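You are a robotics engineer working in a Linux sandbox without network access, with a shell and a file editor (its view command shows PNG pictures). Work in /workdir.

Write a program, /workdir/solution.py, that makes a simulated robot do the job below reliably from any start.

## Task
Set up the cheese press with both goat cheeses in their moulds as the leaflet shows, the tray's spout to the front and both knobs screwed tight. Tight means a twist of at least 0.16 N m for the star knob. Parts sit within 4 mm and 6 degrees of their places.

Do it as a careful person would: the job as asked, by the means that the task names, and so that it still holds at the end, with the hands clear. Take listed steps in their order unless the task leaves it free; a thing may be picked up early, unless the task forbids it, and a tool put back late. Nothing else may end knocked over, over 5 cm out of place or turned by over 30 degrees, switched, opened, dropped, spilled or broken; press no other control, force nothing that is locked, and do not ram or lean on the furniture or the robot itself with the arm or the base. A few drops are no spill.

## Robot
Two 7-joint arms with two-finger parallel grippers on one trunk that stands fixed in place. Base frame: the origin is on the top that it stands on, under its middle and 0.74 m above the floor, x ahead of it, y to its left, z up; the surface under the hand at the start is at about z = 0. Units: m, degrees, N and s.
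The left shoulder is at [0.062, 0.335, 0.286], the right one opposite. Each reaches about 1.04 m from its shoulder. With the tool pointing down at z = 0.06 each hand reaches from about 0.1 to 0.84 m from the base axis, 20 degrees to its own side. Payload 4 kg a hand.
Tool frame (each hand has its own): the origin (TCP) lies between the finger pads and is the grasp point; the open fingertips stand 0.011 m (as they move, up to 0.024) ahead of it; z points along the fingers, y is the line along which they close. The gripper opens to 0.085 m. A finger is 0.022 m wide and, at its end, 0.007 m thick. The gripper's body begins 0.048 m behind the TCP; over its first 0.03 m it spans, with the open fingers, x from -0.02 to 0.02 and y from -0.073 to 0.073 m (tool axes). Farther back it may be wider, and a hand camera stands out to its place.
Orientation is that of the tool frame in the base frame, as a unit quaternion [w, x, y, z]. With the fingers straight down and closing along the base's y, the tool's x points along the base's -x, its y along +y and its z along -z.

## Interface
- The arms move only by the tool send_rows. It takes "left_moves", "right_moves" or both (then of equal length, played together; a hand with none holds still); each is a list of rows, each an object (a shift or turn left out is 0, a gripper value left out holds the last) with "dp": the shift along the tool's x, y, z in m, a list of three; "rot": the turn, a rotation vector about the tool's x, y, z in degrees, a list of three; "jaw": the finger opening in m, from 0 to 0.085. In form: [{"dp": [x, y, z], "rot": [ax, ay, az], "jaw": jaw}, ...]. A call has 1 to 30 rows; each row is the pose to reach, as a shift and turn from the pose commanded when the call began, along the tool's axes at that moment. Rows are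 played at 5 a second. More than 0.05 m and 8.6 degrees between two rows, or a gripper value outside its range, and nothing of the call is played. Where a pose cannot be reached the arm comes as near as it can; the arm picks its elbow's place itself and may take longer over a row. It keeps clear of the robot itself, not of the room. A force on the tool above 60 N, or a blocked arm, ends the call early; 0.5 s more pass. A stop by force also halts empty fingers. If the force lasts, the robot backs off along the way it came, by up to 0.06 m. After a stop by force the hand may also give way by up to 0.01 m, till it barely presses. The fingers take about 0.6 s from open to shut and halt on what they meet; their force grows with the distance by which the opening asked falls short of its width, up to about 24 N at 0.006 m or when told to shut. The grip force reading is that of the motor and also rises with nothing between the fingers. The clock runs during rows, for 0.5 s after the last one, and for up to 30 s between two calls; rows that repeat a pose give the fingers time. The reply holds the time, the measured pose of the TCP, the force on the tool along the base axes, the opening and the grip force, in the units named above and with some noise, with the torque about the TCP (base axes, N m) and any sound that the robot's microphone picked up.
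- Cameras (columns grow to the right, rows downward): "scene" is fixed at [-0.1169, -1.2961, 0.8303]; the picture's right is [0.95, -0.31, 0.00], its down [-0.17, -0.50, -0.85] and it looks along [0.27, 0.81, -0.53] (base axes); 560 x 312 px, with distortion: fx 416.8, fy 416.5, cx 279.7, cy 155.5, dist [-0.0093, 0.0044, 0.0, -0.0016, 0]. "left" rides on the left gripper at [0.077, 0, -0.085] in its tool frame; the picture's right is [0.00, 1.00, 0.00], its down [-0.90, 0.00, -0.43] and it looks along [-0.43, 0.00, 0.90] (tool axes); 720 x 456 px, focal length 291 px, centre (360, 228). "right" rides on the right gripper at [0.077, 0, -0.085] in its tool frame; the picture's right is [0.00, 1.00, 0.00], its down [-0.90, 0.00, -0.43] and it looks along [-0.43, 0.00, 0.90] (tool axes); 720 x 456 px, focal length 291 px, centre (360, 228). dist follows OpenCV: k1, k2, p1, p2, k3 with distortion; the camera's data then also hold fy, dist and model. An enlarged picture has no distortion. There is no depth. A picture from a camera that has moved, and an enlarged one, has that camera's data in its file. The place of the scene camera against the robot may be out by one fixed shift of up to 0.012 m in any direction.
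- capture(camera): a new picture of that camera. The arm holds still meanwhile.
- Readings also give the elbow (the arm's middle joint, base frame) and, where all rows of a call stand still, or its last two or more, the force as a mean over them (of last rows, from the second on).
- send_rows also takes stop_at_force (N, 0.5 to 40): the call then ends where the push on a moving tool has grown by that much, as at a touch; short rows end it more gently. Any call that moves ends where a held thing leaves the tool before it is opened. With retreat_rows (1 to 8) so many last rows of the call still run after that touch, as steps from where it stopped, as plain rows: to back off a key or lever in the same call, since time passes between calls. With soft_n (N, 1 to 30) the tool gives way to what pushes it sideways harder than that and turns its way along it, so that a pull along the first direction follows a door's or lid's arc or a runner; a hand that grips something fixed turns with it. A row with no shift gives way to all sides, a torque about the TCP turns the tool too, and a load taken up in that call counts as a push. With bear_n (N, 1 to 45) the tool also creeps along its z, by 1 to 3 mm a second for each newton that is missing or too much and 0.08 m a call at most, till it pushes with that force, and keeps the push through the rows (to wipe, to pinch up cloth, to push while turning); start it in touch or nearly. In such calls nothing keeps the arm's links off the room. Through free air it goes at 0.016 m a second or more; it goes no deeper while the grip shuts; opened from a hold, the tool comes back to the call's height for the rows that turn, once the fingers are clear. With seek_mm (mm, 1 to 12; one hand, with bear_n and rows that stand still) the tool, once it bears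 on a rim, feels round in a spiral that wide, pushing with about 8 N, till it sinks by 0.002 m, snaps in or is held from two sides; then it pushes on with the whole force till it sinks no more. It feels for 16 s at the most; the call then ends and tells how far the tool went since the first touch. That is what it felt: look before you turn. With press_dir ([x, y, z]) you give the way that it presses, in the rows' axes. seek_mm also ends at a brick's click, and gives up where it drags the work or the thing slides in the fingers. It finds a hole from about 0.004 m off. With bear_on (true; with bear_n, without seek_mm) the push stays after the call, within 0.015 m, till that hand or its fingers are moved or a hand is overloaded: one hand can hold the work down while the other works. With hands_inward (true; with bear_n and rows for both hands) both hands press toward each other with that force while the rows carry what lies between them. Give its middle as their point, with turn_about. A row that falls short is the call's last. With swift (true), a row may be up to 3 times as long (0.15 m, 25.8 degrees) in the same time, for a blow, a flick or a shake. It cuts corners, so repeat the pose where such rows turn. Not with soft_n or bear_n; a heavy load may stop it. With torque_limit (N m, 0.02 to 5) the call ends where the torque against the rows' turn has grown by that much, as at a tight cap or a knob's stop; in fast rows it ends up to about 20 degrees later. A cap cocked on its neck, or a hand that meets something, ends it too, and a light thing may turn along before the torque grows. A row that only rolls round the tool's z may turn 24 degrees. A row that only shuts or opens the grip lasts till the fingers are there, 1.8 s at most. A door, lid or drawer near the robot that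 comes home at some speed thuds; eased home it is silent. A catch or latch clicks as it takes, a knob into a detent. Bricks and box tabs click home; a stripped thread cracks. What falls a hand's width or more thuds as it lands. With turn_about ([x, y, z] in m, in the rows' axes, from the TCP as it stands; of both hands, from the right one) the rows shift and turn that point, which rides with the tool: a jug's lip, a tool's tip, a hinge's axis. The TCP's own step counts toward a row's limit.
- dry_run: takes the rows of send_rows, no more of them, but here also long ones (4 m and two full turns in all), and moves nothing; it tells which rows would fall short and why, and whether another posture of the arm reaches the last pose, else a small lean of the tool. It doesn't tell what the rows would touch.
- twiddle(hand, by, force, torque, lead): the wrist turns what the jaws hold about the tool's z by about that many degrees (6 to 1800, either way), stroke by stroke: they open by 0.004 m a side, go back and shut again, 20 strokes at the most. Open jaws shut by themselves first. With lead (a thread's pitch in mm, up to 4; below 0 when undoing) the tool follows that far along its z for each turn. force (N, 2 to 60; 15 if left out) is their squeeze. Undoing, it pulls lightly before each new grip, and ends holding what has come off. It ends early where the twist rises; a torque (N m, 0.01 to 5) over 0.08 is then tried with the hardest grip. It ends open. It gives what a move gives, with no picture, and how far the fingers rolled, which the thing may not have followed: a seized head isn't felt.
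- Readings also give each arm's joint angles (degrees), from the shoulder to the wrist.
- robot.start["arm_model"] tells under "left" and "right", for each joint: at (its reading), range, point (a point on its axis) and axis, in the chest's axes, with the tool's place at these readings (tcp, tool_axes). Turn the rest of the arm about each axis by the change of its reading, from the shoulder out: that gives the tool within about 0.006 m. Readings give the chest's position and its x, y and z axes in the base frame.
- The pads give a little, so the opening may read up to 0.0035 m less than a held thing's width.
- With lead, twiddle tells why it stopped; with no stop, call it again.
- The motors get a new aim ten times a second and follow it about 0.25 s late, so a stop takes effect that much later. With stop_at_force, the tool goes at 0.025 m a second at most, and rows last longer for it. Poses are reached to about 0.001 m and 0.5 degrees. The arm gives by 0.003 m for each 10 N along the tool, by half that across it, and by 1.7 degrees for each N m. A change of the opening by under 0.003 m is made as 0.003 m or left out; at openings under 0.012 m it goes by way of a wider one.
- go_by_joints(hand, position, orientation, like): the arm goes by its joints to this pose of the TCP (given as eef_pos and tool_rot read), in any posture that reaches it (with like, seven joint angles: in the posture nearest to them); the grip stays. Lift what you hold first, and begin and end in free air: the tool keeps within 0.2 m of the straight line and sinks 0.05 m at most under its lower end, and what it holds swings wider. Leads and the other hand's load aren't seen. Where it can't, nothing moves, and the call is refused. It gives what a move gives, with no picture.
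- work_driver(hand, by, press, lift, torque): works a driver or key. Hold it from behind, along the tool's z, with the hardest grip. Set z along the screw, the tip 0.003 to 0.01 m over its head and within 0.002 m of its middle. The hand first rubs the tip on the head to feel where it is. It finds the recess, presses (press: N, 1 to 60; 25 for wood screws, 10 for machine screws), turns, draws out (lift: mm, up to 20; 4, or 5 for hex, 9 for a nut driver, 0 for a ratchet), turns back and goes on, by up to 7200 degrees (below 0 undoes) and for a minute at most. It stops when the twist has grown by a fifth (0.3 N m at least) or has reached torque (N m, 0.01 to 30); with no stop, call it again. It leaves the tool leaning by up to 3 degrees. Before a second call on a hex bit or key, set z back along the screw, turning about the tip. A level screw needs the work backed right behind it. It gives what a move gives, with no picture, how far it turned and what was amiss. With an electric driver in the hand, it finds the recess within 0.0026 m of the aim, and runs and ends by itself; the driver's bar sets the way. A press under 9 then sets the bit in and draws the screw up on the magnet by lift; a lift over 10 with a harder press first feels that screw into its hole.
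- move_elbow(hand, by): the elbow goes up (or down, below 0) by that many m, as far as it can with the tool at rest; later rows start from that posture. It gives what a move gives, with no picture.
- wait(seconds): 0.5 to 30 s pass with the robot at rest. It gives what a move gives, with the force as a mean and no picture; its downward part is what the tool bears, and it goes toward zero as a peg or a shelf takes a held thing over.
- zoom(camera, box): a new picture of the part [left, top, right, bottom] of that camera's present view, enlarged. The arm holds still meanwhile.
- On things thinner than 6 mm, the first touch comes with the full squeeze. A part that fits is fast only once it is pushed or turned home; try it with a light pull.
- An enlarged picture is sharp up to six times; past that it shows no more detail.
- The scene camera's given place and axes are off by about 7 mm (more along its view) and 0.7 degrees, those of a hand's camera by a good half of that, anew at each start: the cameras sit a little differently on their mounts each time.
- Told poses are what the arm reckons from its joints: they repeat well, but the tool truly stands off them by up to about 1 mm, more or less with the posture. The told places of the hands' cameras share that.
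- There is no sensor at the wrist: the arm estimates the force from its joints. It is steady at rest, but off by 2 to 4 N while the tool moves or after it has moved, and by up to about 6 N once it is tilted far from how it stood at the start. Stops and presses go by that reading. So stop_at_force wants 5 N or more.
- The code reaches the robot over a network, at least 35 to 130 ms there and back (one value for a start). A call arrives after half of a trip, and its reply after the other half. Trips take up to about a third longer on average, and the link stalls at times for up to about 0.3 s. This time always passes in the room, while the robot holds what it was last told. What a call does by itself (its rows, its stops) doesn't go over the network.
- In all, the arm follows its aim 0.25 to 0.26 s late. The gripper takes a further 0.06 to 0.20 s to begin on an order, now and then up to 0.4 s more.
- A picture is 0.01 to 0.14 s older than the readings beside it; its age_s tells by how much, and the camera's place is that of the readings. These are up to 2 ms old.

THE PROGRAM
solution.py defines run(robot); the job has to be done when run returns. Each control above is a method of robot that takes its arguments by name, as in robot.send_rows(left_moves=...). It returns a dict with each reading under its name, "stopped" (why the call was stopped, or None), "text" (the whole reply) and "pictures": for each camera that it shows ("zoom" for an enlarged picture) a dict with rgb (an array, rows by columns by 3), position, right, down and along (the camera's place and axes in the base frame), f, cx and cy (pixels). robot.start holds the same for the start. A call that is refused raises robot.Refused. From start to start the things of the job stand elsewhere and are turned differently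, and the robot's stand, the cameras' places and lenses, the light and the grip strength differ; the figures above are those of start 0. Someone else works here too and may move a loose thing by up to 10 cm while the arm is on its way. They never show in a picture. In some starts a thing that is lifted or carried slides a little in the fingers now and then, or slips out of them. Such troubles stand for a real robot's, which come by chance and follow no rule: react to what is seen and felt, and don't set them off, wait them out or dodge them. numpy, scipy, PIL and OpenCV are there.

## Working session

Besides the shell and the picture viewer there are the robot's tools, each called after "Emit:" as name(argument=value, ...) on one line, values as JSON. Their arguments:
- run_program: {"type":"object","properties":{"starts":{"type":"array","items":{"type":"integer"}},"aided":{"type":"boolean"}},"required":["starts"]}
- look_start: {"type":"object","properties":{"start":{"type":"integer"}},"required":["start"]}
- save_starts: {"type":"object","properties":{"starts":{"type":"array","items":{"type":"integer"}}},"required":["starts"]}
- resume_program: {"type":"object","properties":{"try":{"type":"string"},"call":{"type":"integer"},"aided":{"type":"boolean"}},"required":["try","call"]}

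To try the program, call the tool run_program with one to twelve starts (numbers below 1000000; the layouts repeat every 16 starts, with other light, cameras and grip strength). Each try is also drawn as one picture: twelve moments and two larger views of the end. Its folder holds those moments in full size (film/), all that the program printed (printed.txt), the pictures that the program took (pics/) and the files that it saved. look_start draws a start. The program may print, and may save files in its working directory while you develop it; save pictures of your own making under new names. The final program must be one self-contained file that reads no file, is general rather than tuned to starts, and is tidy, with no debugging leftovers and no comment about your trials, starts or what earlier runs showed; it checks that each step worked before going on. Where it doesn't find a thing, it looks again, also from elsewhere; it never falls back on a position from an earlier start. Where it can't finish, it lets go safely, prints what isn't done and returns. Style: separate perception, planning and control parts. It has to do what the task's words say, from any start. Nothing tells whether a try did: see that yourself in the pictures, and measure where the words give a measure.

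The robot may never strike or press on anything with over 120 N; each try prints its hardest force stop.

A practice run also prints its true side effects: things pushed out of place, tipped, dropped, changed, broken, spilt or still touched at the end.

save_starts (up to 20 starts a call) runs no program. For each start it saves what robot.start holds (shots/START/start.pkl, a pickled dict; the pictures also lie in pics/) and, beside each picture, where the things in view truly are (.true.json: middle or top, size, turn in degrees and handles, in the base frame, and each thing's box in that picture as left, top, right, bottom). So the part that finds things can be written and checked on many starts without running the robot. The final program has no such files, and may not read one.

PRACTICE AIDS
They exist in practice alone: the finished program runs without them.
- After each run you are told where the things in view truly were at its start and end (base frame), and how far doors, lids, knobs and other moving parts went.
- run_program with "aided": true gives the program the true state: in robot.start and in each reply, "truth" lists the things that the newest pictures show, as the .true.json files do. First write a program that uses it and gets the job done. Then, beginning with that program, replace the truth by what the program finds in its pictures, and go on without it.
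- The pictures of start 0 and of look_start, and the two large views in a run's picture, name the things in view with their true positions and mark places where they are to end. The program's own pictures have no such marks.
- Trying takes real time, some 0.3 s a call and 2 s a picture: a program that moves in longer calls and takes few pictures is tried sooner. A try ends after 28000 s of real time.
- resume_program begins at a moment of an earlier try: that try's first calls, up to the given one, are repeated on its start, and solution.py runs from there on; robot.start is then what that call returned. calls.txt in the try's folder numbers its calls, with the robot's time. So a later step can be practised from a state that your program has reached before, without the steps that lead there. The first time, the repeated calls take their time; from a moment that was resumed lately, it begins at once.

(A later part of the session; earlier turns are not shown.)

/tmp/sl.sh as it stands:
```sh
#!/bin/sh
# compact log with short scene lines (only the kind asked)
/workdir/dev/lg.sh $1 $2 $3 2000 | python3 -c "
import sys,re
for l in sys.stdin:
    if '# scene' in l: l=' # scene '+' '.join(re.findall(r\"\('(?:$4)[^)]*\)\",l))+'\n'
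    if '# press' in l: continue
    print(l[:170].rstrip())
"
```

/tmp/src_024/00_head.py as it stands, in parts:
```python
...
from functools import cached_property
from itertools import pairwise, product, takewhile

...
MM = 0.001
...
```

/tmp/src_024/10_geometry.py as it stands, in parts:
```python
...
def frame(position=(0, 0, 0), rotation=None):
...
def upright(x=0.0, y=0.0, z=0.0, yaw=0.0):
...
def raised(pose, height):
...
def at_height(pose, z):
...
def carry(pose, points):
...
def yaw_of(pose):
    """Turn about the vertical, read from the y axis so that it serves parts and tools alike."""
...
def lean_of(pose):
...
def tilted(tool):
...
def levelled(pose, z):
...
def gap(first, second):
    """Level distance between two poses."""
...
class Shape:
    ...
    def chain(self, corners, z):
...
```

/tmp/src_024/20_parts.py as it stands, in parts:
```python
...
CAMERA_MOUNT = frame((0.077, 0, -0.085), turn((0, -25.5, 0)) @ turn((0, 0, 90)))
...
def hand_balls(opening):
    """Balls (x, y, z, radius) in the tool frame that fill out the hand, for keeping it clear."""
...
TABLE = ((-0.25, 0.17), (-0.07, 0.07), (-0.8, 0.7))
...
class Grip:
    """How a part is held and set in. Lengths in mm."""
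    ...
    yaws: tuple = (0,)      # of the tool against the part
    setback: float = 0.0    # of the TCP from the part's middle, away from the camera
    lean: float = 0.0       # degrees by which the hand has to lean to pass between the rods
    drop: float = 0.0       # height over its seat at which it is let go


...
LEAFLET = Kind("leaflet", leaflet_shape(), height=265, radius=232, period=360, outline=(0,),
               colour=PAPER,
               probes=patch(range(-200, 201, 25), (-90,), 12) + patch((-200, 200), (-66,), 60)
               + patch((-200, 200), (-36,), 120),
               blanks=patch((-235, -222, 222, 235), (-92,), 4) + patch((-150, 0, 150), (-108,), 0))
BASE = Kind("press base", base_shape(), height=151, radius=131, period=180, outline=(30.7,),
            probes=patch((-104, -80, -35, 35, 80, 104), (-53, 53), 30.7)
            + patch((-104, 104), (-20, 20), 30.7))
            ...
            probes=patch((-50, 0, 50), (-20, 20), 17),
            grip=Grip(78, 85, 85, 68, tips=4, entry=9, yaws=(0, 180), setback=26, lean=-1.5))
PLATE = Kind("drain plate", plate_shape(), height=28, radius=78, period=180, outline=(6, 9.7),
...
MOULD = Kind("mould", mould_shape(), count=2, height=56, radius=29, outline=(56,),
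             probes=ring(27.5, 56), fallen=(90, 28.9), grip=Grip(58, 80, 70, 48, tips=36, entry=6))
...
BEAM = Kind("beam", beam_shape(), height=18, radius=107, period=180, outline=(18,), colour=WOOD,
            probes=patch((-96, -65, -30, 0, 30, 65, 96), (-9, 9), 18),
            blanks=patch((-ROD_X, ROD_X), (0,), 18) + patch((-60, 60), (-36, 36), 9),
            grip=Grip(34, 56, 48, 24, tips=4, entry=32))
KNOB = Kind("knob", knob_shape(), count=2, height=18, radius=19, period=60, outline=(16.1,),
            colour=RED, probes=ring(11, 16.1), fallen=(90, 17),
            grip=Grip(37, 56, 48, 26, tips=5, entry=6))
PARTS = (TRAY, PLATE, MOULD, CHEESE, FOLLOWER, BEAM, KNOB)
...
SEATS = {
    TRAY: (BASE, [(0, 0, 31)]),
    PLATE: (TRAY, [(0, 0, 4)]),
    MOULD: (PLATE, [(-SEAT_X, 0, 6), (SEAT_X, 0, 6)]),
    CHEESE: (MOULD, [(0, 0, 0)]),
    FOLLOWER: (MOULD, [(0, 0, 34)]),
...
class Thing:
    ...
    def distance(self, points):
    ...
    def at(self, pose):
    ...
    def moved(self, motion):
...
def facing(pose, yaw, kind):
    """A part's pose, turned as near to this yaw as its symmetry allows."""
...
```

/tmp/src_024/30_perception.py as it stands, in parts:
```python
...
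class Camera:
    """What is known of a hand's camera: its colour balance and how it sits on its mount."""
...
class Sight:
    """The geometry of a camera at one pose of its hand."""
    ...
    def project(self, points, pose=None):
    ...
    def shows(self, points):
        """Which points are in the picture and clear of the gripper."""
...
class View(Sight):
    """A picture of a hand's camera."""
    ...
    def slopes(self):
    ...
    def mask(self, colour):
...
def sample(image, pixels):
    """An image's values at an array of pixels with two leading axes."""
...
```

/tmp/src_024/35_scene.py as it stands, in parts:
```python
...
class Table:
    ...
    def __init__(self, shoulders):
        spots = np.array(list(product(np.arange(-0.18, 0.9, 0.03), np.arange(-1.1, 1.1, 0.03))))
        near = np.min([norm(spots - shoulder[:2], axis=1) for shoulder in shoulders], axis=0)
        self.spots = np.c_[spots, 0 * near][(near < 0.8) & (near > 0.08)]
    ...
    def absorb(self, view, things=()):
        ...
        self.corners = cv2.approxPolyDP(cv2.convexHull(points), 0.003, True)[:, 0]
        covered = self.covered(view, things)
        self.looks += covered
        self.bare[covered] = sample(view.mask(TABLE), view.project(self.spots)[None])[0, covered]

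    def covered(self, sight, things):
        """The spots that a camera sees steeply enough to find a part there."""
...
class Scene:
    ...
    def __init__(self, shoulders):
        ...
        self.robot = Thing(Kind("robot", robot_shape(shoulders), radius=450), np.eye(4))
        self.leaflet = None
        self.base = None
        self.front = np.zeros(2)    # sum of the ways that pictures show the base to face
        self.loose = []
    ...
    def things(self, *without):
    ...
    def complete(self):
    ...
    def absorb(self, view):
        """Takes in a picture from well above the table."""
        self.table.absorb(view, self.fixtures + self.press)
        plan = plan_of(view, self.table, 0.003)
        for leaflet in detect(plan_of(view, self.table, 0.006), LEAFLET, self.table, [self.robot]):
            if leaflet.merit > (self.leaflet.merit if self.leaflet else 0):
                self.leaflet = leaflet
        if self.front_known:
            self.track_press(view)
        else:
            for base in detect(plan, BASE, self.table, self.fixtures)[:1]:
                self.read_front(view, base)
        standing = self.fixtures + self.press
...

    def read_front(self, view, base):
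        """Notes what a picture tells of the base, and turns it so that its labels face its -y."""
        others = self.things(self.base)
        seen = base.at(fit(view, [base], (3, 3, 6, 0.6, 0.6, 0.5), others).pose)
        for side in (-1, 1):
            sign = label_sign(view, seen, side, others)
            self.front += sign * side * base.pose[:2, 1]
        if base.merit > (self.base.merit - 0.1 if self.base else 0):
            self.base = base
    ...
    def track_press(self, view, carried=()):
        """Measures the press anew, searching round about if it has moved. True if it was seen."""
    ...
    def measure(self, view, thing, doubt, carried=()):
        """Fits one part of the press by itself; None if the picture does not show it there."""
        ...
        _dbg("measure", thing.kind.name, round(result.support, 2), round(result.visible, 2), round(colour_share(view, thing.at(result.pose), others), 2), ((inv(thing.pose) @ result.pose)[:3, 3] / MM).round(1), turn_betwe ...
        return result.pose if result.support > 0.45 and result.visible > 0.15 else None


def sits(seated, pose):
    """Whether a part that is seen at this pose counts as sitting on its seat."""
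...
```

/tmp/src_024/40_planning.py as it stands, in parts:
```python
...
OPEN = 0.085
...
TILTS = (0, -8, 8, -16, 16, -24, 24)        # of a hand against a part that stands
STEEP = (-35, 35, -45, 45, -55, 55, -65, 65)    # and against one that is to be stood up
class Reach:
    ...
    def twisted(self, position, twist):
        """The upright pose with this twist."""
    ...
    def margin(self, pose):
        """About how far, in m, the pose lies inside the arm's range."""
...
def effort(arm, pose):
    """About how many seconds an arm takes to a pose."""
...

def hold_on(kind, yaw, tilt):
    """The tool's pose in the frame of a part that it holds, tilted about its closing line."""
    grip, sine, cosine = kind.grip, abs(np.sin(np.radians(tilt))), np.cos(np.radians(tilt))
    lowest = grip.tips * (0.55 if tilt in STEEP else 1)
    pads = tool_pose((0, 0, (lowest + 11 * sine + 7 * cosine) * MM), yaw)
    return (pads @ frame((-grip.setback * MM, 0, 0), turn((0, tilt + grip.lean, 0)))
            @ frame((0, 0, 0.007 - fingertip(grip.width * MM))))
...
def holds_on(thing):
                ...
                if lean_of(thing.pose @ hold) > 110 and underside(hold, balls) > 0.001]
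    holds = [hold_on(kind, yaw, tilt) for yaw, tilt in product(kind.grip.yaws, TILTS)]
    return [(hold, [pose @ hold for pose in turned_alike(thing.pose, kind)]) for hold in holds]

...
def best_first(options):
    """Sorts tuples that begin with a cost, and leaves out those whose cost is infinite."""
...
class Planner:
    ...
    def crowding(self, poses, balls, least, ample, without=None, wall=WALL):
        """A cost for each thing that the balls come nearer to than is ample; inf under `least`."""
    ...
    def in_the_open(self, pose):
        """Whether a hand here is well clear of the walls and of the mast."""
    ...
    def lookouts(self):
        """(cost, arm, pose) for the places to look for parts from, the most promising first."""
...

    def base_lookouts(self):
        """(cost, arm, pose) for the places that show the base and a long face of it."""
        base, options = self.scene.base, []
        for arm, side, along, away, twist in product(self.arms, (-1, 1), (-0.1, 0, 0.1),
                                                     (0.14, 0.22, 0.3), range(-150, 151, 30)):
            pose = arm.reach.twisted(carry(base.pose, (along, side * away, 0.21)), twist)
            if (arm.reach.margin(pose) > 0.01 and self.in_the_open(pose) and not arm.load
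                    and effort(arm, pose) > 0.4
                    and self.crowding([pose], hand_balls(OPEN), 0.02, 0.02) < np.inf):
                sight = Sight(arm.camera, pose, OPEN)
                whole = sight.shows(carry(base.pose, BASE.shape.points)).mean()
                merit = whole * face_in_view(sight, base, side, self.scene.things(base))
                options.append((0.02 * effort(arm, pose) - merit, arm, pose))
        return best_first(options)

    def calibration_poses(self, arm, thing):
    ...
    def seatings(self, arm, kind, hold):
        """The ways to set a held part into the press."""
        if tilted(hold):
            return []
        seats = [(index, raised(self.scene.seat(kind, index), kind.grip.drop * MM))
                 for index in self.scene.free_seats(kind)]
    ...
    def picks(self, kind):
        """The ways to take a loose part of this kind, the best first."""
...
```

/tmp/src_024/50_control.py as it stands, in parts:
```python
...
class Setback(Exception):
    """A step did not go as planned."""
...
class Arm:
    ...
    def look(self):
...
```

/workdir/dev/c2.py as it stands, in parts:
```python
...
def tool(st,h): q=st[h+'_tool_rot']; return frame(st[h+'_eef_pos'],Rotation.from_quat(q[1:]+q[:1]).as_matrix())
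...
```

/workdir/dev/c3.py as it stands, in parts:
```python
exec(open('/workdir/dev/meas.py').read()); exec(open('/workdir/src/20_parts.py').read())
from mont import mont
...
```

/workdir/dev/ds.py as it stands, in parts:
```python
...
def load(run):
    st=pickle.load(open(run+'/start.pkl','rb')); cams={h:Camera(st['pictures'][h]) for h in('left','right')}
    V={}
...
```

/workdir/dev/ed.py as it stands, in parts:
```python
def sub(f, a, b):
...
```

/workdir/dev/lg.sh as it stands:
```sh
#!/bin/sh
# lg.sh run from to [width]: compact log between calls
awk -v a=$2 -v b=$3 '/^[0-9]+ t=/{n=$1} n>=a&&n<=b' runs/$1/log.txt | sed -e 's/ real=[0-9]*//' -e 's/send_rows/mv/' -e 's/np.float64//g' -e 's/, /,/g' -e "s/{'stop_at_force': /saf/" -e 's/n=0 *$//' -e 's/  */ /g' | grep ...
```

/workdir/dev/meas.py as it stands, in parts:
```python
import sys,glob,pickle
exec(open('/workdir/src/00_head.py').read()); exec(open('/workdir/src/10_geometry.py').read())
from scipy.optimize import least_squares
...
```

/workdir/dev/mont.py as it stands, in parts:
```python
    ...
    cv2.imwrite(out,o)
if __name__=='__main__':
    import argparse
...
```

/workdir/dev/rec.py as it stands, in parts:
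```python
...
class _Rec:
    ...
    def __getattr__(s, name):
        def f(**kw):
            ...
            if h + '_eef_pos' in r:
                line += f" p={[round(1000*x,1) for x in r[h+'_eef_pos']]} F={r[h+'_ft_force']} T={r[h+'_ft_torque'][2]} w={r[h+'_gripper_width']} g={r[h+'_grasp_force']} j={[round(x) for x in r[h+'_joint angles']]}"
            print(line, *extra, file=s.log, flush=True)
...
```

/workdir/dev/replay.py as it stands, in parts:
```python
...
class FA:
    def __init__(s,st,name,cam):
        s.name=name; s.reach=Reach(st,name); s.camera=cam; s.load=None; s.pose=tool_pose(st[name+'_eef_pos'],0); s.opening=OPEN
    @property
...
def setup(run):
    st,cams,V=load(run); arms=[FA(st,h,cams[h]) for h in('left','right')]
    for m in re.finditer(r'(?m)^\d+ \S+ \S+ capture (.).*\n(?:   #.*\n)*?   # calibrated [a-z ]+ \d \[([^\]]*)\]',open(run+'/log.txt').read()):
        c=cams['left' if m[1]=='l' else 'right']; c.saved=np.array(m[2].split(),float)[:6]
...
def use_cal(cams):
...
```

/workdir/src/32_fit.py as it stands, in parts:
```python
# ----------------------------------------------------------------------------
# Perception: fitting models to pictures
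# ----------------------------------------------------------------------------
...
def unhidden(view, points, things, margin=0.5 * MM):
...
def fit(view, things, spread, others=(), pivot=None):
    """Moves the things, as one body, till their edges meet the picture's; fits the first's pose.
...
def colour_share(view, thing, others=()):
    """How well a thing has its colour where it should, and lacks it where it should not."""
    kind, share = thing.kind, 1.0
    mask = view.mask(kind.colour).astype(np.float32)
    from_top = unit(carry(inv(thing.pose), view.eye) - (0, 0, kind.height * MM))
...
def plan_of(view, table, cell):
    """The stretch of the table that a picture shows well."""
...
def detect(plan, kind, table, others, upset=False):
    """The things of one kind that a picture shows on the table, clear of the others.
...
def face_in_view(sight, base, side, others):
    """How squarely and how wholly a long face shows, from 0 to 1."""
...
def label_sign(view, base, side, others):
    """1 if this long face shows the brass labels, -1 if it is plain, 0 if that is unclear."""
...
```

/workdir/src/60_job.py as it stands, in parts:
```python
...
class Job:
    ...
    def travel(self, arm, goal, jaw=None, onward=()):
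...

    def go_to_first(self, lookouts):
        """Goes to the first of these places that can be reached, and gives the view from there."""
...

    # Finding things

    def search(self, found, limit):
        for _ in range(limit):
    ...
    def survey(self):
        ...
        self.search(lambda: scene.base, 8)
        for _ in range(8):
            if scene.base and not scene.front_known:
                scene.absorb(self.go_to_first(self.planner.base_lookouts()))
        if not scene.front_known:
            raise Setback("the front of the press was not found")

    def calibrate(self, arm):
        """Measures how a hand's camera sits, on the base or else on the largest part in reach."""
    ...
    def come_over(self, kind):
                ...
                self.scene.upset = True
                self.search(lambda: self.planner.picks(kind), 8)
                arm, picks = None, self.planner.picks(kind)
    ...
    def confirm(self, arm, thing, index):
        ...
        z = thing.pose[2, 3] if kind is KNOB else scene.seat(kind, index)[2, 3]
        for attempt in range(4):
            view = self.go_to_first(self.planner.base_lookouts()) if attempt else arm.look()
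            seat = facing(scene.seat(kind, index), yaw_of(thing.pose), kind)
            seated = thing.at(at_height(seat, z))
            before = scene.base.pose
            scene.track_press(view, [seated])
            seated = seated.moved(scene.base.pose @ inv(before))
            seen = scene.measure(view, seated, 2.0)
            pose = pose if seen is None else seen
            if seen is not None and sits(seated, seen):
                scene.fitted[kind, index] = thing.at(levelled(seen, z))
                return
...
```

```bash
cd /workdir; cat > /tmp/q.py <<'E'
exec(open('/workdir/dev/replay.py').read())
rows=[]; seen=set()
for run in sorted(glob.glob('/workdir/runs/024_*')+glob.glob('/workdir/runs/020_*')+glob.glob('/workdir/runs/017_*')):
    s=int(run.split('start')[1])
    if s in seen: continue
    seen.add(s)
    st=pickle.load(open(run+'/start.pkl','rb')); L=open(run+'/log.txt').read().replace('np.float64','').replace('np.float32','').replace('(','').replace(')','')
    for h in ('left','right'):
        c=Camera(st['pictures'][h]); v=View(c,st['pictures'][h],st[h+'_eef_pos'],OPEN)
        sup=[max(map(float,m[2].split(','))) for m in re.finditer(r'capture '+h[0]+r'.*\n   # held (cheese|mould|follower|knob) \[([^\]]*)\]',L)]
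        g=np.median(norm(v.slopes[0][::4,::4],axis=2))
        rows.append((round(float(np.mean(sup)),2) if sup else 9,s,h[0],c.white.round().astype(int).tolist(),round(float(g),4),len(sup)))
for r in sorted(rows)[:10]: print(r)
print('grain',sorted((r[4],r[1],r[2]) for r in rows)[-8:]); print('dark',sorted((sum(r[3]),r[1],r[2]) for r in rows)[:6],'bright',sorted((sum(r[3]),r[1],r[2]) for r in rows)[-6:])
E
python3 /tmp/q.py; /tmp/sl.sh 024_start16 0 330 'moul|chee|foll|knob|drai|tray' | grep -E "scene|settle" | uniq | sed 's/# scene//' | cut -c1-170 | head -24
```

```text
(0.6, 13, 'l', [115, 125, 145], 0.0091, 2)
(0.62, 16, 'l', [102, 125, 154], 0.0066, 6)
(0.62, 16, 'r', [114, 125, 148], 0.0089, 22)
(0.63, 17, 'l', [112, 131, 152], 0.0094, 9)
(0.64, 7, 'l', [116, 123, 137], 0.0088, 6)
(0.64, 9, 'l', [118, 135, 149], 0.0069, 9)
(0.64, 28, 'l', [120, 133, 147], 0.0059, 6)
(0.65, 26, 'r', [136, 146, 163], 0.0068, 12)
(0.65, 29, 'l', [138, 156, 178], 0.0058, 2)
(0.66, 2, 'r', [118, 131, 149], 0.009, 18)
grain [(0.0102, 20, 'l'), (0.0105, 10, 'l'), (0.0107, 11, 'r'), (0.0113, 17, 'r'), (0.0121, 12, 'r'), (0.0121, 30, 'r'), (0.0126, 23, 'l'), (0.0163, 5, 'r')]
dark [(245, 5, 'r'), (313, 3, 'l'), (326, 6, 'r'), (335, 23, 'l'), (338, 12, 'l'), (341, 8, 'l')] bright [(449, 7, 'r'), (452, 15, 'l'), (466, 26, 'l'), (467, 14, 'r'), (469, 29, 'r'), (472, 29, 'l')]
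  ('tray',424,34,-99,0.62) ('drai',499,-215,169,0.61)
  ('tray',423,36,-100,0.65) ('drai',496,-213,168,0.6) ('foll',382,-416,0,0.66) ('foll',507,-458,0,0.61)
  ('tray',423,36,-100,0.65) ('foll',376,-413,0,0.69) ('foll',501,-455,0,0.66) ('drai',490,-210,168,0.52) ('chee',174,-575,0,0.75) ('chee',290,-610,0,0.7) ('knob',2
  ('tray',423,36,-100,0.65) ('foll',383,-404,0,0.81) ('foll',501,-455,0,0.66) ('drai',490,-210,168,0.52) ('chee',182,-566,0,0.66) ('chee',297,-601,0,0.63) ('knob',
  ('tray',428,32,-99,0.6) ('foll',383,-404,0,0.81) ('foll',501,-455,0,0.66) ('drai',490,-210,168,0.52) ('chee',182,-566,0,0.66) ('chee',297,-601,0,0.63) ('knob',28
  ('tray',428,32,-99,0.6) ('foll',383,-404,0,0.81) ('foll',505,-449,0,0.65) ('chee',182,-566,0,0.66) ('chee',297,-601,0,0.63) ('knob',284,-396,42,0.82) ('knob',198
  ('tray',428,32,-99,0.6) ('foll',382,-412,0,0.74) ('foll',505,-449,0,0.65) ('chee',182,-566,0,0.66) ('chee',297,-601,0,0.63) ('knob',283,-404,41,0.78) ('knob',198
  ('tray',428,32,-99,0.6) ('foll',383,-410,0,0.74) ('foll',505,-449,0,0.65) ('chee',182,-566,0,0.66) ('chee',297,-601,0,0.63) ('knob',286,-401,42,0.76) ('knob',198
  ('tray',426,38,-99,0.63) ('foll',383,-410,0,0.74) ('foll',505,-449,0,0.65) ('chee',182,-566,0,0.66) ('chee',297,-601,0,0.63) ('knob',286,-401,42,0.76) ('knob',19
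  ('tray',423,37,-100,0.61) ('foll',383,-410,0,0.74) ('foll',505,-449,0,0.65) ('chee',182,-566,0,0.66) ('chee',297,-601,0,0.63) ('knob',286,-401,42,0.76) ('knob',1
  ('tray',423,36,-100,0.76) ('foll',383,-410,0,0.74) ('foll',505,-449,0,0.65) ('chee',182,-566,0,0.66) ('chee',297,-601,0,0.63) ('knob',286,-401,42,0.76) ('knob',1
 # settle tray 0.73 [423.4 36.7 0. ] -99.7 [0.7 0.3]
  ('foll',383,-410,0,0.74) ('foll',505,-449,0,0.65) ('chee',182,-566,0,0.66) ('chee',297,-601,0,0.63) ('knob',286,-401,42,0.76) ('knob',198,-449,5,0.86) ('drai',49
 # settle drain plate 0.68 [ 494.5 -208.7 0. ] 168.2 [-0.1 -1.6]
  ('foll',383,-410,0,0.74) ('foll',505,-449,0,0.65) ('chee',182,-566,0,0.66) ('chee',297,-601,0,0.63) ('knob',286,-401,42,0.76) ('knob',198,-449,5,0.86) ('moul',29
 # settle mould 0.69 [210.5 82.5 0. ] -0.0 [ 0.3 -0.1]
  ('foll',383,-410,0,0.74) ('foll',505,-449,0,0.65) ('chee',182,-566,0,0.66) ('chee',297,-601,0,0.63) ('knob',286,-401,42,0.76) ('knob',198,-449,5,0.86) ('moul',29
 # settle mould 0.66 [290.3 177. 0. ] -0.0 [ 0.2 -0. ]
  ('foll',383,-410,0,0.74) ('foll',505,-449,0,0.65) ('chee',187,-569,0,0.62) ('chee',300,-603,0,0.69) ('knob',286,-401,42,0.76) ('knob',198,-449,5,0.86)
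 # settle cheese 0.6 [ 300.5 -603.1 10. ] -0.0 [ 0.7 -0.6]
  ('foll',383,-410,0,0.74) ('foll',505,-449,0,0.65) ('chee',186,-569,0,0.66) ('knob',286,-401,42,0.76) ('knob',202,-454,5,0.78)
 # settle cheese 0.66 [ 186.5 -569.2 10. ] 0.0 [ 0.5 -0.7]
  ('foll',383,-409,0,0.64) ('foll',505,-449,0,0.65) ('knob',286,-401,41,0.74) ('knob',202,-454,5,0.78)
 # settle follower 0.63 [ 383.3 -409. 0. ] 0.0 [ 0.1 -0.1]
```

```bash
cd /workdir; cat > /tmp/e1.py <<'E'
exec(open('/workdir/dev/ed.py').read())
# table / leaflet
sub('35_scene.py','''        spots = np.array(list(product(np.arange(-0.18, 0.9, 0.03), np.arange(-1.1, 1.1, 0.03))))
''','''        spots = np.array(list(product(np.arange(-0.18, 1.0, 0.03), np.arange(-1.1, 1.1, 0.03))))
        self.air = np.array([(x, y, z) for x, y in spots for z in (0.02, 0.08, 0.14)])
        self.empty = np.zeros(len(self.air), bool)      # where the table was seen through the air
''')
sub('35_scene.py','''        covered = self.covered(view, things)
        self.looks += covered
        self.bare[covered] = sample(view.mask(TABLE), view.project(self.spots)[None])[0, covered]
''','''        covered, mask = self.covered(view, things), view.mask(TABLE)
        self.looks += covered
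        self.bare[covered] = sample(mask, view.project(self.spots)[None])[0, covered]
        behind = sample(cv2.erode(mask, np.ones((9, 9))), view.project(self.air)[None])[0]
        self.empty |= view.shows(self.air) & (behind > 0)

    def seen_through(self, thing):
        """The share of a large thing's bulk through which the table has been seen."""
        inside = thing.distance(self.air) < -0.005
        return self.empty[inside].sum() / max(inside.sum(), 1)
''')
sub('35_scene.py','''        self.leaflet = None
        self.base = None
''','''        self.leaflets = []          # all that has looked like the leaflet
        self.leaflet = None
        self.base = None
''')
sub('35_scene.py','''        plan = plan_of(view, self.table, 0.003)
        for leaflet in detect(plan_of(view, self.table, 0.006), LEAFLET, self.table, [self.robot]):
            if leaflet.merit > (self.leaflet.merit if self.leaflet else 0):
                self.leaflet = leaflet
        if self.front_known:
            self.track_press(view)
        else:
            for base in detect(plan, BASE, self.table, self.fixtures)[:1]:
''','''        self.find_leaflet(view)
        plan = plan_of(view, self.table, 0.003)
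        if self.front_known:
            self.track_press(view)
        else:
            for base in (detect(plan, BASE, self.table, self.fixtures) + self.press)[:1]:
''')
sub('35_scene.py','''    def read_front(self, view, base):
        """Notes what a picture tells of the base, and turns it so that its labels face its -y."""
        others = self.things(self.base)
        seen = base.at(fit(view, [base], (3, 3, 6, 0.6, 0.6, 0.5), others).pose)
        for side in (-1, 1):
            sign = label_sign(view, seen, side, others)
            self.front += sign * side * base.pose[:2, 1]
''','''    def find_leaflet(self, view):
        """Takes the pose of the leaflet that all pictures so far bear out best."""
        def credit(leaflet):
            return leaflet.merit - 2 * self.table.seen_through(leaflet)

        self.leaflets += detect(plan_of(view, self.table, 0.006), LEAFLET, self.table, [self.robot])
        self.leaflets = [leaflet for leaflet in self.leaflets if credit(leaflet) > 0]
        self.leaflet = max(self.leaflets, key=credit, default=None)

    def read_front(self, view, base):
        """Notes what a picture tells of the base, and turns it so that its labels face its -y."""
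        others = self.things(self.base)
        seen = fit(view, [base], (6, 6, 8, 0.6, 0.6, 1.5), others)
        for side in (-1, 1) if seen.support > 0.5 else ():
            sign = label_sign(view, base.at(seen.pose), side, others)
            self.front += sign * side * base.pose[:2, 1]
''')
sub('35_scene.py','''        return result.pose if result.support > 0.45 and result.visible > 0.15 else None
''','''        if SEATS[thing.kind][0] is MOULD:  # the mould's edges run close by, so colour has to tell
            seen = result.support > 0.2 and colour_share(view, thing.at(result.pose), others) > 0.5
        else:
            seen = result.support > 0.45
        return result.pose if seen and result.visible > 0.15 else None
''')
# lookouts
sub('40_planning.py','''    def base_lookouts(self):
        """(cost, arm, pose) for the places that show the base and a long face of it."""
        base, options = self.scene.base, []
        for arm, side, along, away, twist in product(self.arms, (-1, 1), (-0.1, 0, 0.1),
                                                     (0.14, 0.22, 0.3), range(-150, 151, 30)):
            pose = arm.reach.twisted(carry(base.pose, (along, side * away, 0.21)), twist)
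            if (arm.reach.margin(pose) > 0.01 and self.in_the_open(pose) and not arm.load
                    and effort(arm, pose) > 0.4
                    and self.crowding([pose], hand_balls(OPEN), 0.02, 0.02) < np.inf):
                sight = Sight(arm.camera, pose, OPEN)
                whole = sight.shows(carry(base.pose, BASE.shape.points)).mean()
                merit = whole * face_in_view(sight, base, side, self.scene.things(base))
                options.append((0.02 * effort(arm, pose) - merit, arm, pose))
        return best_first(options)
''','''    def close_lookouts(self, thing, offsets, merit):
        """(cost, arm, pose) for places at these offsets from a thing, by what shows from there."""
        options = []
        for arm, offset, twist in product(self.arms, offsets, range(-150, 151, 30)):
            pose = arm.reach.twisted(carry(levelled(thing.pose, 0.21), (*offset, 0)), twist)
            if (arm.reach.margin(pose) > 0.01 and self.in_the_open(pose) and not arm.load
                    and self.crowding([pose], hand_balls(OPEN), 0.02, 0.02) < np.inf):
                options.append((0.02 * effort(arm, pose) - merit(Sight(arm.camera, pose, OPEN)),
                                arm, pose))
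        return best_first(options)

    def base_lookouts(self):
        """The places that show the base and a long face of it."""
        base = self.scene.base

        def merit(sight):
            return sight.shows(base.outline).mean() * max(
                face_in_view(sight, base, side, self.scene.things(base)) for side in (-1, 1))

        offsets = product((-0.1, 0, 0.1), (-0.3, -0.22, -0.14, 0.14, 0.22, 0.3))
        return self.close_lookouts(base, offsets, merit)

    def seat_lookouts(self, thing):
        """The places that show a part on its seat to a camera that can measure it."""
        def merit(sight):
            shown = unhidden(sight, thing.outline, self.scene.press).mean()
            return 2 * shown if sight.camera.calibrated else -np.inf

        return self.close_lookouts(thing, product((-0.08, 0, 0.08), repeat=2), merit)
''')
sub('60_job.py','''    # Finding things

''','''    def look_round(self, lookouts, limit):
        """Gives views from the best places that `lookouts` offers, each well away from the rest."""
        poses = []
        for _ in range(limit):
            view = self.go_to_first([option for option in lookouts()
                                     if all(gap(option[2], pose) > 0.06 for pose in poses)])
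            poses.append(view.tool)
            yield view

    # Finding things

''')
sub('60_job.py','''        for _ in range(8):
            if scene.base and not scene.front_known:
                scene.absorb(self.go_to_first(self.planner.base_lookouts()))
        if not scene.front_known:
            raise Setback("the front of the press was not found")
''','''        views = self.look_round(self.planner.base_lookouts, 8) if scene.base else ()
        for view in () if scene.front_known else views:
            scene.absorb(view)
            if scene.front_known:
                break
        if not scene.front_known:
            scene.base = None
            raise Setback("the press and its front were not found")
''')
sub('60_job.py','''        for attempt in range(4):
            view = self.go_to_first(self.planner.base_lookouts()) if attempt else arm.look()
            seat = facing(scene.seat(kind, index), yaw_of(thing.pose), kind)
            seated = thing.at(at_height(seat, z))
            before = scene.base.pose
            scene.track_press(view, [seated])
            seated = seated.moved(scene.base.pose @ inv(before))
            seen = scene.measure(view, seated, 2.0)
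            pose = pose if seen is None else seen
            if seen is not None and sits(seated, seen):
''','''
        def seated():
            return thing.at(at_height(facing(scene.seat(kind, index), yaw_of(thing.pose), kind), z))

        further = self.look_round(lambda: self.planner.seat_lookouts(seated()), 4)
        for view in chain([arm.look()], further):
            scene.track_press(view, [seated()])
            seen = scene.measure(view, seated(), 2.0)
            pose = pose if seen is None else seen
            if seen is not None and sits(seated(), seen):
''')
sub('00_head.py','from itertools import pairwise','from itertools import chain, pairwise')
# beam slides
sub('20_parts.py','''    setback: float = 0.0    # of the TCP from the part's middle, away from the camera
''','''    setbacks: tuple = (0,)  # of the TCP from the part's middle, away from the camera; best first
''')
sub('20_parts.py','yaws=(0, 180), setback=26, lean=-1.5))','yaws=(0, 180), setbacks=(26,), lean=-1.5))')
sub('20_parts.py','grip=Grip(34, 56, 48, 24, tips=4, entry=32))','grip=Grip(34, 56, 48, 24, tips=4, entry=32, setbacks=(0, -55, 55)))')
sub('40_planning.py','''def hold_on(kind, yaw, tilt):''','''def hold_on(kind, yaw, tilt, setback=None):''')
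sub('40_planning.py','''    lowest = grip.tips * (0.55 if tilt in STEEP else 1)
''','''    lowest = grip.tips * (0.55 if tilt in STEEP else 1)
    setback = grip.setbacks[0] if setback is None else setback
''')
sub('40_planning.py','frame((-grip.setback * MM, 0, 0)','frame((-setback * MM, 0, 0)')
sub('40_planning.py','''    holds = [hold_on(kind, yaw, tilt) for yaw, tilt in product(kind.grip.yaws, TILTS)]
''','''    holds = [hold_on(kind, *way) for way in product(kind.grip.yaws, TILTS, kind.grip.setbacks)]
''')
sub('40_planning.py','''        if tilted(hold):
            return []
''','''        if tilted(hold) or norm(hold[:2, 3]) > (kind.grip.setbacks[0] + 25) * MM:
            return []
''')
E
python3 /tmp/e1.py; awk 'length>100 && !/_dbg/ {print FILENAME": "FNR}' src/*.py; python3 dev/lint.py; grep -n "setback" src/*.py | grep -v -i "except\|raise\|trouble"
```

```text
undefined set()
unused []
attrs? ['append', 'pop', 'remove', 'update']
src/20_parts.py:188:    setbacks: tuple = (0,)  # of the TCP from the part's middle, away from the camera; best first
src/20_parts.py:230:            grip=Grip(78, 85, 85, 68, tips=4, entry=9, yaws=(0, 180), setbacks=(26,), lean=-1.5))
src/20_parts.py:245:            grip=Grip(34, 56, 48, 24, tips=4, entry=32, setbacks=(0, -55, 55)))
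src/40_planning.py:102:def hold_on(kind, yaw, tilt, setback=None):
src/40_planning.py:106:    setback = grip.setbacks[0] if setback is None else setback
src/40_planning.py:108:    return (pads @ frame((-setback * MM, 0, 0), turn((0, tilt + grip.lean, 0)))
src/40_planning.py:135:    holds = [hold_on(kind, *way) for way in product(kind.grip.yaws, TILTS, kind.grip.setbacks)]
src/40_planning.py:371:        if tilted(hold) or norm(hold[:2, 3]) > (kind.grip.setbacks[0] + 25) * MM:
src/60_job.py:352:        """After a setback: gives up a load that is lost, takes low hands up, and looks."""
src/60_job.py:366:        """Carries out a step, and after a setback tries it again."""
src/60_job.py:371:                _dbg("SETBACK", setback)
src/60_job.py:423:        print(f"Not done ({setback}): {', '.join(job.left_undone())}.")
```

```bash
cd /workdir; cat > /tmp/e2.py <<'E'
exec(open('/workdir/dev/ed.py').read())
sub('20_parts.py','''    setbacks: tuple = (0,)  # of the TCP from the part's middle, away from the camera; best first
''','''    offsets: tuple = (0,)   # of the TCP from the part's middle, away from the camera; best first
''')
sub('20_parts.py','setbacks=(26,)','offsets=(26,)')
sub('20_parts.py','setbacks=(0, -55, 55)','offsets=(0, -55, 55)')
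sub('40_planning.py','tilt, setback=None','tilt, offset=None')
sub('40_planning.py','setback = grip.setbacks[0] if setback is None else setback','offset = grip.offsets[0] if offset is None else offset')
sub('40_planning.py','(-setback * MM','(-offset * MM')
sub('40_planning.py','TILTS, kind.grip.setbacks','TILTS, kind.grip.offsets')
sub('40_planning.py','kind.grip.setbacks[0]','kind.grip.offsets[0]')
s=open('/workdir/src/60_job.py').read()
a=s.index('    def go_to_first'); b=s.index('    def calibrate')
s=s[:a]+'''    # Finding things

    def look_round(self, lookouts, limit):
        """Gives views from the best places that `lookouts` offers, each well away from the rest."""
        eyes = []
        for _ in range(limit):
            fresh = [(arm, pose) for _, arm, pose in lookouts()
                     if all(gap(pose @ CAMERA_MOUNT, eye) > 0.06 for eye in eyes)]
            arm = next((arm for arm, pose in fresh[:12] if self.travel(arm, pose, OPEN)), None)
            if arm is None:
                return
            eyes.append(arm.pose @ CAMERA_MOUNT)
            yield arm.look()

    def search(self, found, lookouts, limit):
        views = self.look_round(lookouts, limit)
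        while not found() and (view := next(views, None)):
            self.scene.absorb(view)

    def survey(self):
        """Finds the base, its front, the leaflet and, if they show, all the parts."""
        scene, planner = self.scene, self.planner
        for view in self.first_views:
            scene.table.absorb(view)
        while self.first_views:
            scene.absorb(self.first_views.pop(0))
        self.search(lambda: scene.complete() and scene.leaflet, planner.lookouts, 5)
        self.search(lambda: scene.base, planner.lookouts, 8)
        if not scene.base:
            raise Setback("the press was not found")
        self.search(lambda: scene.front_known, planner.base_lookouts, 8)
        if not scene.front_known:
            scene.base = None
            raise Setback("the front of the press was not found")

'''+s[b:]
open('/workdir/src/60_job.py','w').write(s)
sub('60_job.py','self.search(lambda: self.planner.picks(kind), 8)','self.search(lambda: self.planner.picks(kind), self.planner.lookouts, 8)')
E
python3 /tmp/e2.py; awk 'length>100 && !/_dbg/ {print FILENAME": "FNR}' src/*.py; python3 dev/lint.py; cat > /tmp/t24.py <<'E'
exec(open('/workdir/dev/replay.py').read())
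def _dbg(*a): pass
run='runs/024_start24'
st,cams,V,arms,sc,P=setup(run); use_cal(cams)
for k in (-1,0): sc.table.absorb(V[k])
for k in sorted(V)[:12]: sc.absorb(V[k])
print([(t.kind.name,(t.pose[:2,3]/MM).round()) for t in sc.things()])
for p in P.picks(BEAM)[:14]: print(round(p.cost,1),p.arm.name,(p.pose[:3,3]/MM).round(),'lean',round(180-lean_of(p.pose)),'tw',round(p.arm.reach.twist(p.pose)),(p.hold[:3,3]/MM).round(),p.place is not None)
E
python3 /tmp/t24.py; cat /tmp/exp.py | head -70; cat build.sh; grep -B3 -A12 "settle beam" runs/020_start8/log.txt | grep -v "# scene" | cut -c1-150 | head -24
```

```text
undefined set()
unused []
attrs? ['append', 'pop', 'remove', 'update']
[('robot', array([0., 0.])), ('leaflet', array([736.,  59.])), ('press base', array([386.,  76.])), ('tray', array([591., 166.])), ('mould', array([558., 307.])), ('mould', array([604., 445.])), ('knob', array([256., -54.])), ('beam', array([168., 271.])), ('knob', array([212.,   1.])), ('drain plate', array([425., 279.])), ('cheese', array([ 158., -197.])), ('cheese', array([ 235., -243.])), ('follower', array([ 444., -114.])), ('follower', array([ -21., -151.]))]
12.2 right [141. 218.  29.] lean 16 tw -22 [59.  0. 29.] False
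12.2 right [142. 220.  28.] lean 8 tw -20 [57.  0. 28.] False
12.8 right [141. 218.  29.] lean 16 tw 158 [-59.   0.  29.] False
13.9 right [140. 217.  30.] lean 24 tw -24 [62.  0. 30.] False
14.6 right [140. 217.  30.] lean 24 tw 156 [-62.   0.  30.] False
15.7 right [165. 266.  30.] lean 24 tw 159 [-7.  0. 30.] False
15.7 right [165. 266.  30.] lean 24 tw -21 [ 7.  0. 30.] False

def run(robot):
    job = Job(robot); sc = job.scene; P = job.planner
    job.persist(job.survey, 2)
    for arm in job.arms:
        with suppress(Setback): job.calibrate(arm)
    global TILTS
    P.seatings = lambda *a: []
    def grab(kind):
        if not any(a.load for a in job.arms): job.take(kind)
    for kind in (MOULD, CHEESE, FOLLOWER, KNOB):
      try:
        if any(a.load for a in job.arms): break
        keep = TILTS; TILTS = (45, -45)
        try: job.persist(lambda: grab(kind))
        finally: TILTS = keep
        arm = next(a for a in job.arms if a.load)
        hold = inv(arm.load.pose)
        spot = P.asides(arm, kind, hold)[0][2] @ arm.load.pose
        lean, h = kind.fallen; opts = []
        for yaw in range(0, 360, 25):
            for sgn in (1, -1):
                ax = hold[:3, 1] * sgn
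                pose = upright(*spot[:2, 3], 0, yaw) @ frame((0, 0, (h + 8) * MM), turn(ax * 92)) @ frame((0, 0, -kind.height / 2 * MM)) @ hold
                if lean_of(pose) > 120: opts.append((P.stance(arm, pose, kind.grip.opening * MM, 0.05), None, pose))
        _, pose = job.carry_to(arm, best_first(opts))
        if pose is None:
            print(kind.name, 'not laid'); job.put_aside(arm); continue
        arm.move(pose); arm.set_jaw(kind.grip.opening * MM); arm.load = None
        arm.move(arm.overhead); sc.upset = True
        _dbg('LAID', kind.name, (spot[:2, 3] / MM).round())
        job.travel(arm, arm.reach.twisted(np.r_[spot[:2, 3], 0.2], 0), OPEN)
        others = sc.of_kind(kind)
        sc.absorb(arm.look())
        allof = sc.of_kind; sc.of_kind = lambda k: [t for t in allof(k) if k is not kind or gap(t.pose, spot) < 0.2 and (t.lying or gap(t.pose, spot) < 0.05)]
        try:
            job.persist(lambda: grab(kind), 2)
            arm = next(a for a in job.arms if a.load)
            job.persist(lambda: arm.load and job.put_aside(arm), 2)
            job.travel(arm, arm.reach.twisted(np.r_[sc.loose[-1].pose[:2, 3], 0.2], 0), OPEN)
            sc.of_kind = allof
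            sc.absorb(arm.look())
            print(kind.name, 'stood', [(bool(t.lying), round(float(t.merit), 2)) for t in allof(kind)])
        except Setback as e:
            print(kind.name, e)
        sc.of_kind = allof; P.failures.clear()
      except Setback as e:
        print('outer', kind.name, e)
#!/bin/sh
# build.sh [extra files]: concatenates the sources into solution.py
cd /workdir
if [ "$1" = final ]; then cat src/*.py | grep -v '_dbg(' > solution.py; else cat src/*.py "$@" dev/rec.py > solution.py; fi
python3 -m py_compile solution.py && wc -l solution.py
270 t=407.7 real=1349 send_rows r n=7  p=[163.0, 265.2, 55.7] F=[-1.1, -2.4, 2.1] T=0.17 w=0.0559 g=0.1 j=[-78, -48, -147, 98, -48, 22, 22]
271 t=407.7 real=1350 capture r n=0 
   # settle beam 0.92 [167.2 272.5   0. ] 63.2 [-0.3 -0.1]
272 t=409.0 real=1354 send_rows r n=2  p=[163.0, 264.1, 55.7] F=[-1.7, -2.3, 1.3] T=0.05 w=0.0559 g=0.1 j=[-78, -48, -146, 98, -48, 22, 22]
273 t=411.4 real=1359 send_rows r n=9 {'stop_at_force': 8} p=[162.7, 263.7, 30.1] F=[-1.3, -1.4, 1.8] T=0.18 w=0.0559 g=0.0 j=[-80, -50, -151, 99, -51
274 t=412.6 real=1363 send_rows r n=2  p=[162.6, 264.0, 29.3] F=[-0.9, -1.4, 2.4] T=0.13 w=0.0559 g=0.0 j=[-80, -50, -150, 98, -51, 18, 24]
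275 t=414.0 real=1368 send_rows r n=2  p=[162.7, 263.9, 29.2] F=[-1.0, -2.0, 3.3] T=0.12 w=0.034 g=25.5 j=[-80, -50, -150, 98, -51, 18, 24]
276 t=415.3 real=1375 send_rows r n=3  p=[162.4, 264.1, 54.9] F=[-0.1, -1.2, -1.4] T=-0.2 w=0.034 g=26.0 j=[-77, -48, -146, 98, -49, 22, 22]
277 t=415.3 real=1376 capture r n=0 
   # held beam [0.92, 0.92, 0.92] 0.55 1.0 [ 0.07 -0.09  0.57] [-0.04 -0.39  0.03]
278 t=415.3 real=1378 dry_run r n=10  every row is in reach
279 t=419.9 real=1390 send_rows r n=16  p=[121.2, 38.7, 207.4] F=[-1.1, 0.9, 1.4] T=-0.2 w=0.034 g=26.1 j=[-62, -6, -130, 130, -29, 27, 45]
280 t=419.9 real=1391 capture r n=0 
   # held beam [0.89, 0.9, 0.89] 0.56 1.0 [-0.06  0.04  0.67] [ 0.03  0.26 -0.03]
281 t=422.6 real=1402 send_rows r n=8  p=[119.8, 120.5, 54.9] F=[-0.8, -0.9, -0.6] T=0.13 w=0.034 g=25.9 j=[-82, -37, -149, 128, -105, 25, 115]
--
290 t=444.3 real=1464 send_rows r n=7  p=[120.7, 131.2, 53.1] F=[-0.4, -0.6, 3.2] T=0.11 w=0.0564 g=0.1 j=[76, 40, -10, 102, 10, 39, -1]
291 t=444.3 real=1466 capture r n=0 
   # settle beam 0.9 [120.5 130.6   0. ] 90.1 [-0.4 -0.3]
292 t=445.6 real=1468 send_rows r n=2  p=[120.7, 130.0, 53.1] F=[-0.4, -0.3, 2.2] T=0.08 w=0.0564 g=0.0 j=[76, 40, -9, 102, 10, 39, -1]
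293 t=448.0 real=1473 send_rows r n=9 {'stop_at_force': 8} p=[119.8, 130.5, 27.2] F=[-0.4, -0.5, 1.9] T=0.15 w=0.0564 g=0.1 j=[77, 43, -9, 102, 10, 35
294 t=449.0 real=1475 send_rows r n=2  p=[120.9, 130.8, 27.2] F=[-1.0, -0.5, 1.5] T=0.11 w=0.0564 g=0.1 j=[77, 43, -9, 102, 10, 35, -2]
295 t=450.1 real=1477 send_rows r n=2  p=[120.8, 130.8, 27.2] F=[-1.0, -0.5, 1.4] T=0.11 w=0.0564 g=0.0 j=[77, 43, -9, 102, 10, 35, -2]
296 t=451.6 real=1481 send_rows r n=2  p=[120.7, 130.9, 27.2] F=[-1.0, -1.2, 3.0] T=0.01 w=0.034 g=25.6 j=[76, 43, -9, 102, 10, 35, -1]
```

```bash
cd /workdir; cat > dev/stress.py <<'E'
exec(open('/workdir/dev/replay.py').read())
def _dbg(*a): pass
from multiprocessing import Pool
MODES={'plain':(0,0,1,(1,1,1)),'blur':(0.9,0,1,(1,1,1)),'noise':(0,4,1,(1,1,1)),'both':(0.7,3,0.8,(1,1,1)),'bright':(0,0,1.35,(1,1,1)),'cast':(0,0,1,(1.1,1,.88))}
def degrade(rgb,mode,seed=0):
    b,n,g,c=MODES[mode]; im=rgb.astype(np.float32)*g*np.array(c,np.float32)
    if b: im=cv2.GaussianBlur(im,(0,0),b)
    im+=np.random.default_rng(seed).normal(size=im.shape).astype(np.float32)*n
    return np.clip(im,0,255).astype(np.uint8)
def one(run):
    st,cams,V,arms,sc,P=setup(run); use_cal(cams); L=open(run+'/log.txt').read().replace('np.float64','').replace('(','').replace(')',''); out=[]
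    K={k.name:k for k in PARTS}; ks=sorted(V)
    for k in ks[:10]: sc.table.absorb(V[k])
    for mode in MODES:
        C={}
        for h in cams:
            C[h]=Camera(dict(st['pictures'][h],rgb=degrade(st['pictures'][h]['rgb'],mode))); C[h].correction=cams[h].correction; C[h].calibrated=cams[h].calibrated
        def view(n):
            v=V[n]; return View(C[v.hand],dict(v.st['pic'],rgb=degrade(v.rgb,mode,n)),v.tool[:3,3],v.st[v.hand+'_gripper_width'])
        for m in re.finditer(r'(?m)^(\d+) \S+ \S+ capture .*\n   # settle ([a-z ]+) [\d.]+ \[([^\]]*)\] (\S+)',L):
            n=int(m[1]); kind=K[m[2]]; t=Thing(kind,upright(*np.array(m[3].split(),float)*MM,float(m[4])))
            res=[]
            for j in (ks[ks.index(n)-1],n,ks[ks.index(n)+1]):
                v=view(j); tt=t
                if j>n: tt=raised(t.pose,v.tool[2,3]-0)  # lifted with the hand
                if j>n:
                    hold=V[n].tool.copy(); g=kind.grip; hold[2,3]-=(kind.height-g.tips+12)*MM
                    load=Thing(kind,inv(hold)@t.pose); load.pose[1,3]=0
                    r=fit(v,[load.moved(v.tool)],(2,.5,1.5,.4,1.5,6 if kind is KNOB else 1)); tt=load.at(r.pose)
                else: r=fit(v,[t],(3,3,.6,.15,.15,np.degrees(3/kind.radius) if kind.period else .01)); tt=t.at(r.pose)
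                res+=[r.support,colour_share(v,tt)]
            out.append((mode,kind.name,*res))
    return out
if __name__=='__main__':
    with Pool(2) as p: R=sum(p.map(one,['runs/'+a for a in sys.argv[1:]]),[])
    print('min/median of support and colour: overhead | low | held')
    for kind in PARTS:
        for mode in MODES:
            a=np.array([r[2:] for r in R if r[:2]==(mode,kind.name)])
            print(f'{kind.name[:6]:6} {mode:6}',' | '.join(f'{a[:,i].min():.2f}/{np.median(a[:,i]):.2f} c{a[:,i+1].min():.2f}' for i in (0,2,4)))
E
time python3 dev/stress.py 024_start16 024_start21 024_start29 024_start30 020_start5 017_start13
```

```text
min/median of support and colour: overhead | low | held
tray   plain  0.76/0.84 c1.00 | 0.73/0.77 c1.00 | 0.66/0.70 c1.00
tray   blur   0.70/0.78 c1.00 | 0.68/0.74 c1.00 | 0.63/0.68 c1.00
tray   noise  0.76/0.84 c1.00 | 0.73/0.77 c1.00 | 0.63/0.70 c1.00
tray   both   0.72/0.80 c1.00 | 0.70/0.75 c1.00 | 0.63/0.69 c1.00
tray   bright 0.69/0.82 c1.00 | 0.68/0.77 c1.00 | 0.67/0.69 c1.00
tray   cast   0.76/0.84 c1.00 | 0.73/0.77 c1.00 | 0.66/0.70 c1.00
drain  plain  0.54/0.64 c1.00 | 0.68/0.70 c1.00 | 0.50/0.64 c0.90
drain  blur   0.50/0.58 c1.00 | 0.63/0.63 c1.00 | 0.49/0.62 c0.90
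drain  noise  0.54/0.63 c1.00 | 0.63/0.68 c1.00 | 0.49/0.63 c0.90
drain  both   0.50/0.58 c1.00 | 0.61/0.64 c1.00 | 0.47/0.60 c0.90
drain  bright 0.54/0.64 c1.00 | 0.68/0.71 c1.00 | 0.50/0.65 c0.90
drain  cast   0.54/0.64 c1.00 | 0.68/0.70 c1.00 | 0.50/0.65 c0.90
mould  plain  0.67/0.78 c1.00 | 0.67/0.71 c1.00 | 0.62/0.66 c1.00
mould  blur   0.59/0.67 c1.00 | 0.62/0.67 c1.00 | 0.59/0.63 c0.97
mould  noise  0.67/0.78 c1.00 | 0.66/0.71 c0.94 | 0.62/0.65 c0.88
mould  both   0.61/0.71 c1.00 | 0.64/0.68 c1.00 | 0.59/0.64 c0.97
mould  bright 0.56/0.67 c0.94 | 0.55/0.69 c0.89 | 0.59/0.65 c1.00
mould  cast   0.67/0.77 c0.89 | 0.67/0.71 c1.00 | 0.62/0.66 c1.00
cheese plain  0.66/0.72 c0.96 | 0.60/0.68 c1.00 | 0.52/0.62 c1.00
cheese blur   0.63/0.68 c0.98 | 0.55/0.64 c1.00 | 0.45/0.60 c1.00
cheese noise  0.65/0.72 c0.86 | 0.58/0.67 c0.94 | 0.50/0.60 c0.90
cheese both   0.64/0.69 c0.37 | 0.55/0.65 c0.57 | 0.44/0.59 c0.97
cheese bright 0.62/0.70 c1.00 | 0.55/0.68 c0.89 | 0.47/0.62 c1.00
cheese cast   0.66/0.72 c0.70 | 0.60/0.68 c1.00 | 0.52/0.62 c1.00
follow plain  0.61/0.66 c1.00 | 0.63/0.70 c1.00 | 0.63/0.69 c0.71
follow blur   0.60/0.64 c1.00 | 0.62/0.66 c1.00 | 0.57/0.63 c0.76
follow noise  0.61/0.66 c1.00 | 0.63/0.70 c1.00 | 0.61/0.68 c0.67
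follow both   0.60/0.64 c1.00 | 0.61/0.67 c1.00 | 0.58/0.65 c0.67
follow bright 0.61/0.66 c0.34 | 0.63/0.70 c0.99 | 0.63/0.69 c0.71
follow cast   0.62/0.66 c1.00 | 0.63/0.70 c1.00 | 0.63/0.69 c0.70
beam   plain  0.84/0.91 c1.00 | 0.87/0.91 c1.00 | 0.83/0.88 c0.92
beam   blur   0.82/0.89 c1.00 | 0.85/0.89 c1.00 | 0.82/0.85 c0.92
beam   noise  0.83/0.91 c1.00 | 0.86/0.91 c1.00 | 0.81/0.87 c0.92
beam   both   0.82/0.90 c1.00 | 0.84/0.89 c1.00 | 0.79/0.85 c0.92
beam   bright 0.84/0.91 c0.71 | 0.87/0.91 c0.86 | 0.82/0.88 c0.67
beam   cast   0.84/0.91 c1.00 | 0.87/0.91 c1.00 | 0.83/0.88 c0.92
knob   plain  0.73/0.80 c1.00 | 0.79/0.86 c1.00 | 0.53/0.77 c1.00
knob   blur   0.73/0.78 c1.00 | 0.77/0.84 c1.00 | 0.49/0.73 c1.00
knob   noise  0.71/0.80 c1.00 | 0.77/0.86 c1.00 | 0.48/0.76 c0.92
knob   both   0.71/0.79 c1.00 | 0.75/0.85 c1.00 | 0.46/0.73 c0.94
knob   bright 0.73/0.81 c0.64 | 0.79/0.86 c1.00 | 0.53/0.77 c1.00
knob   cast   0.73/0.80 c1.00 | 0.79/0.86 c1.00 | 0.53/0.77 c1.00
real	1m48.686s
user	3m25.522s
sys	0m7.132s
```

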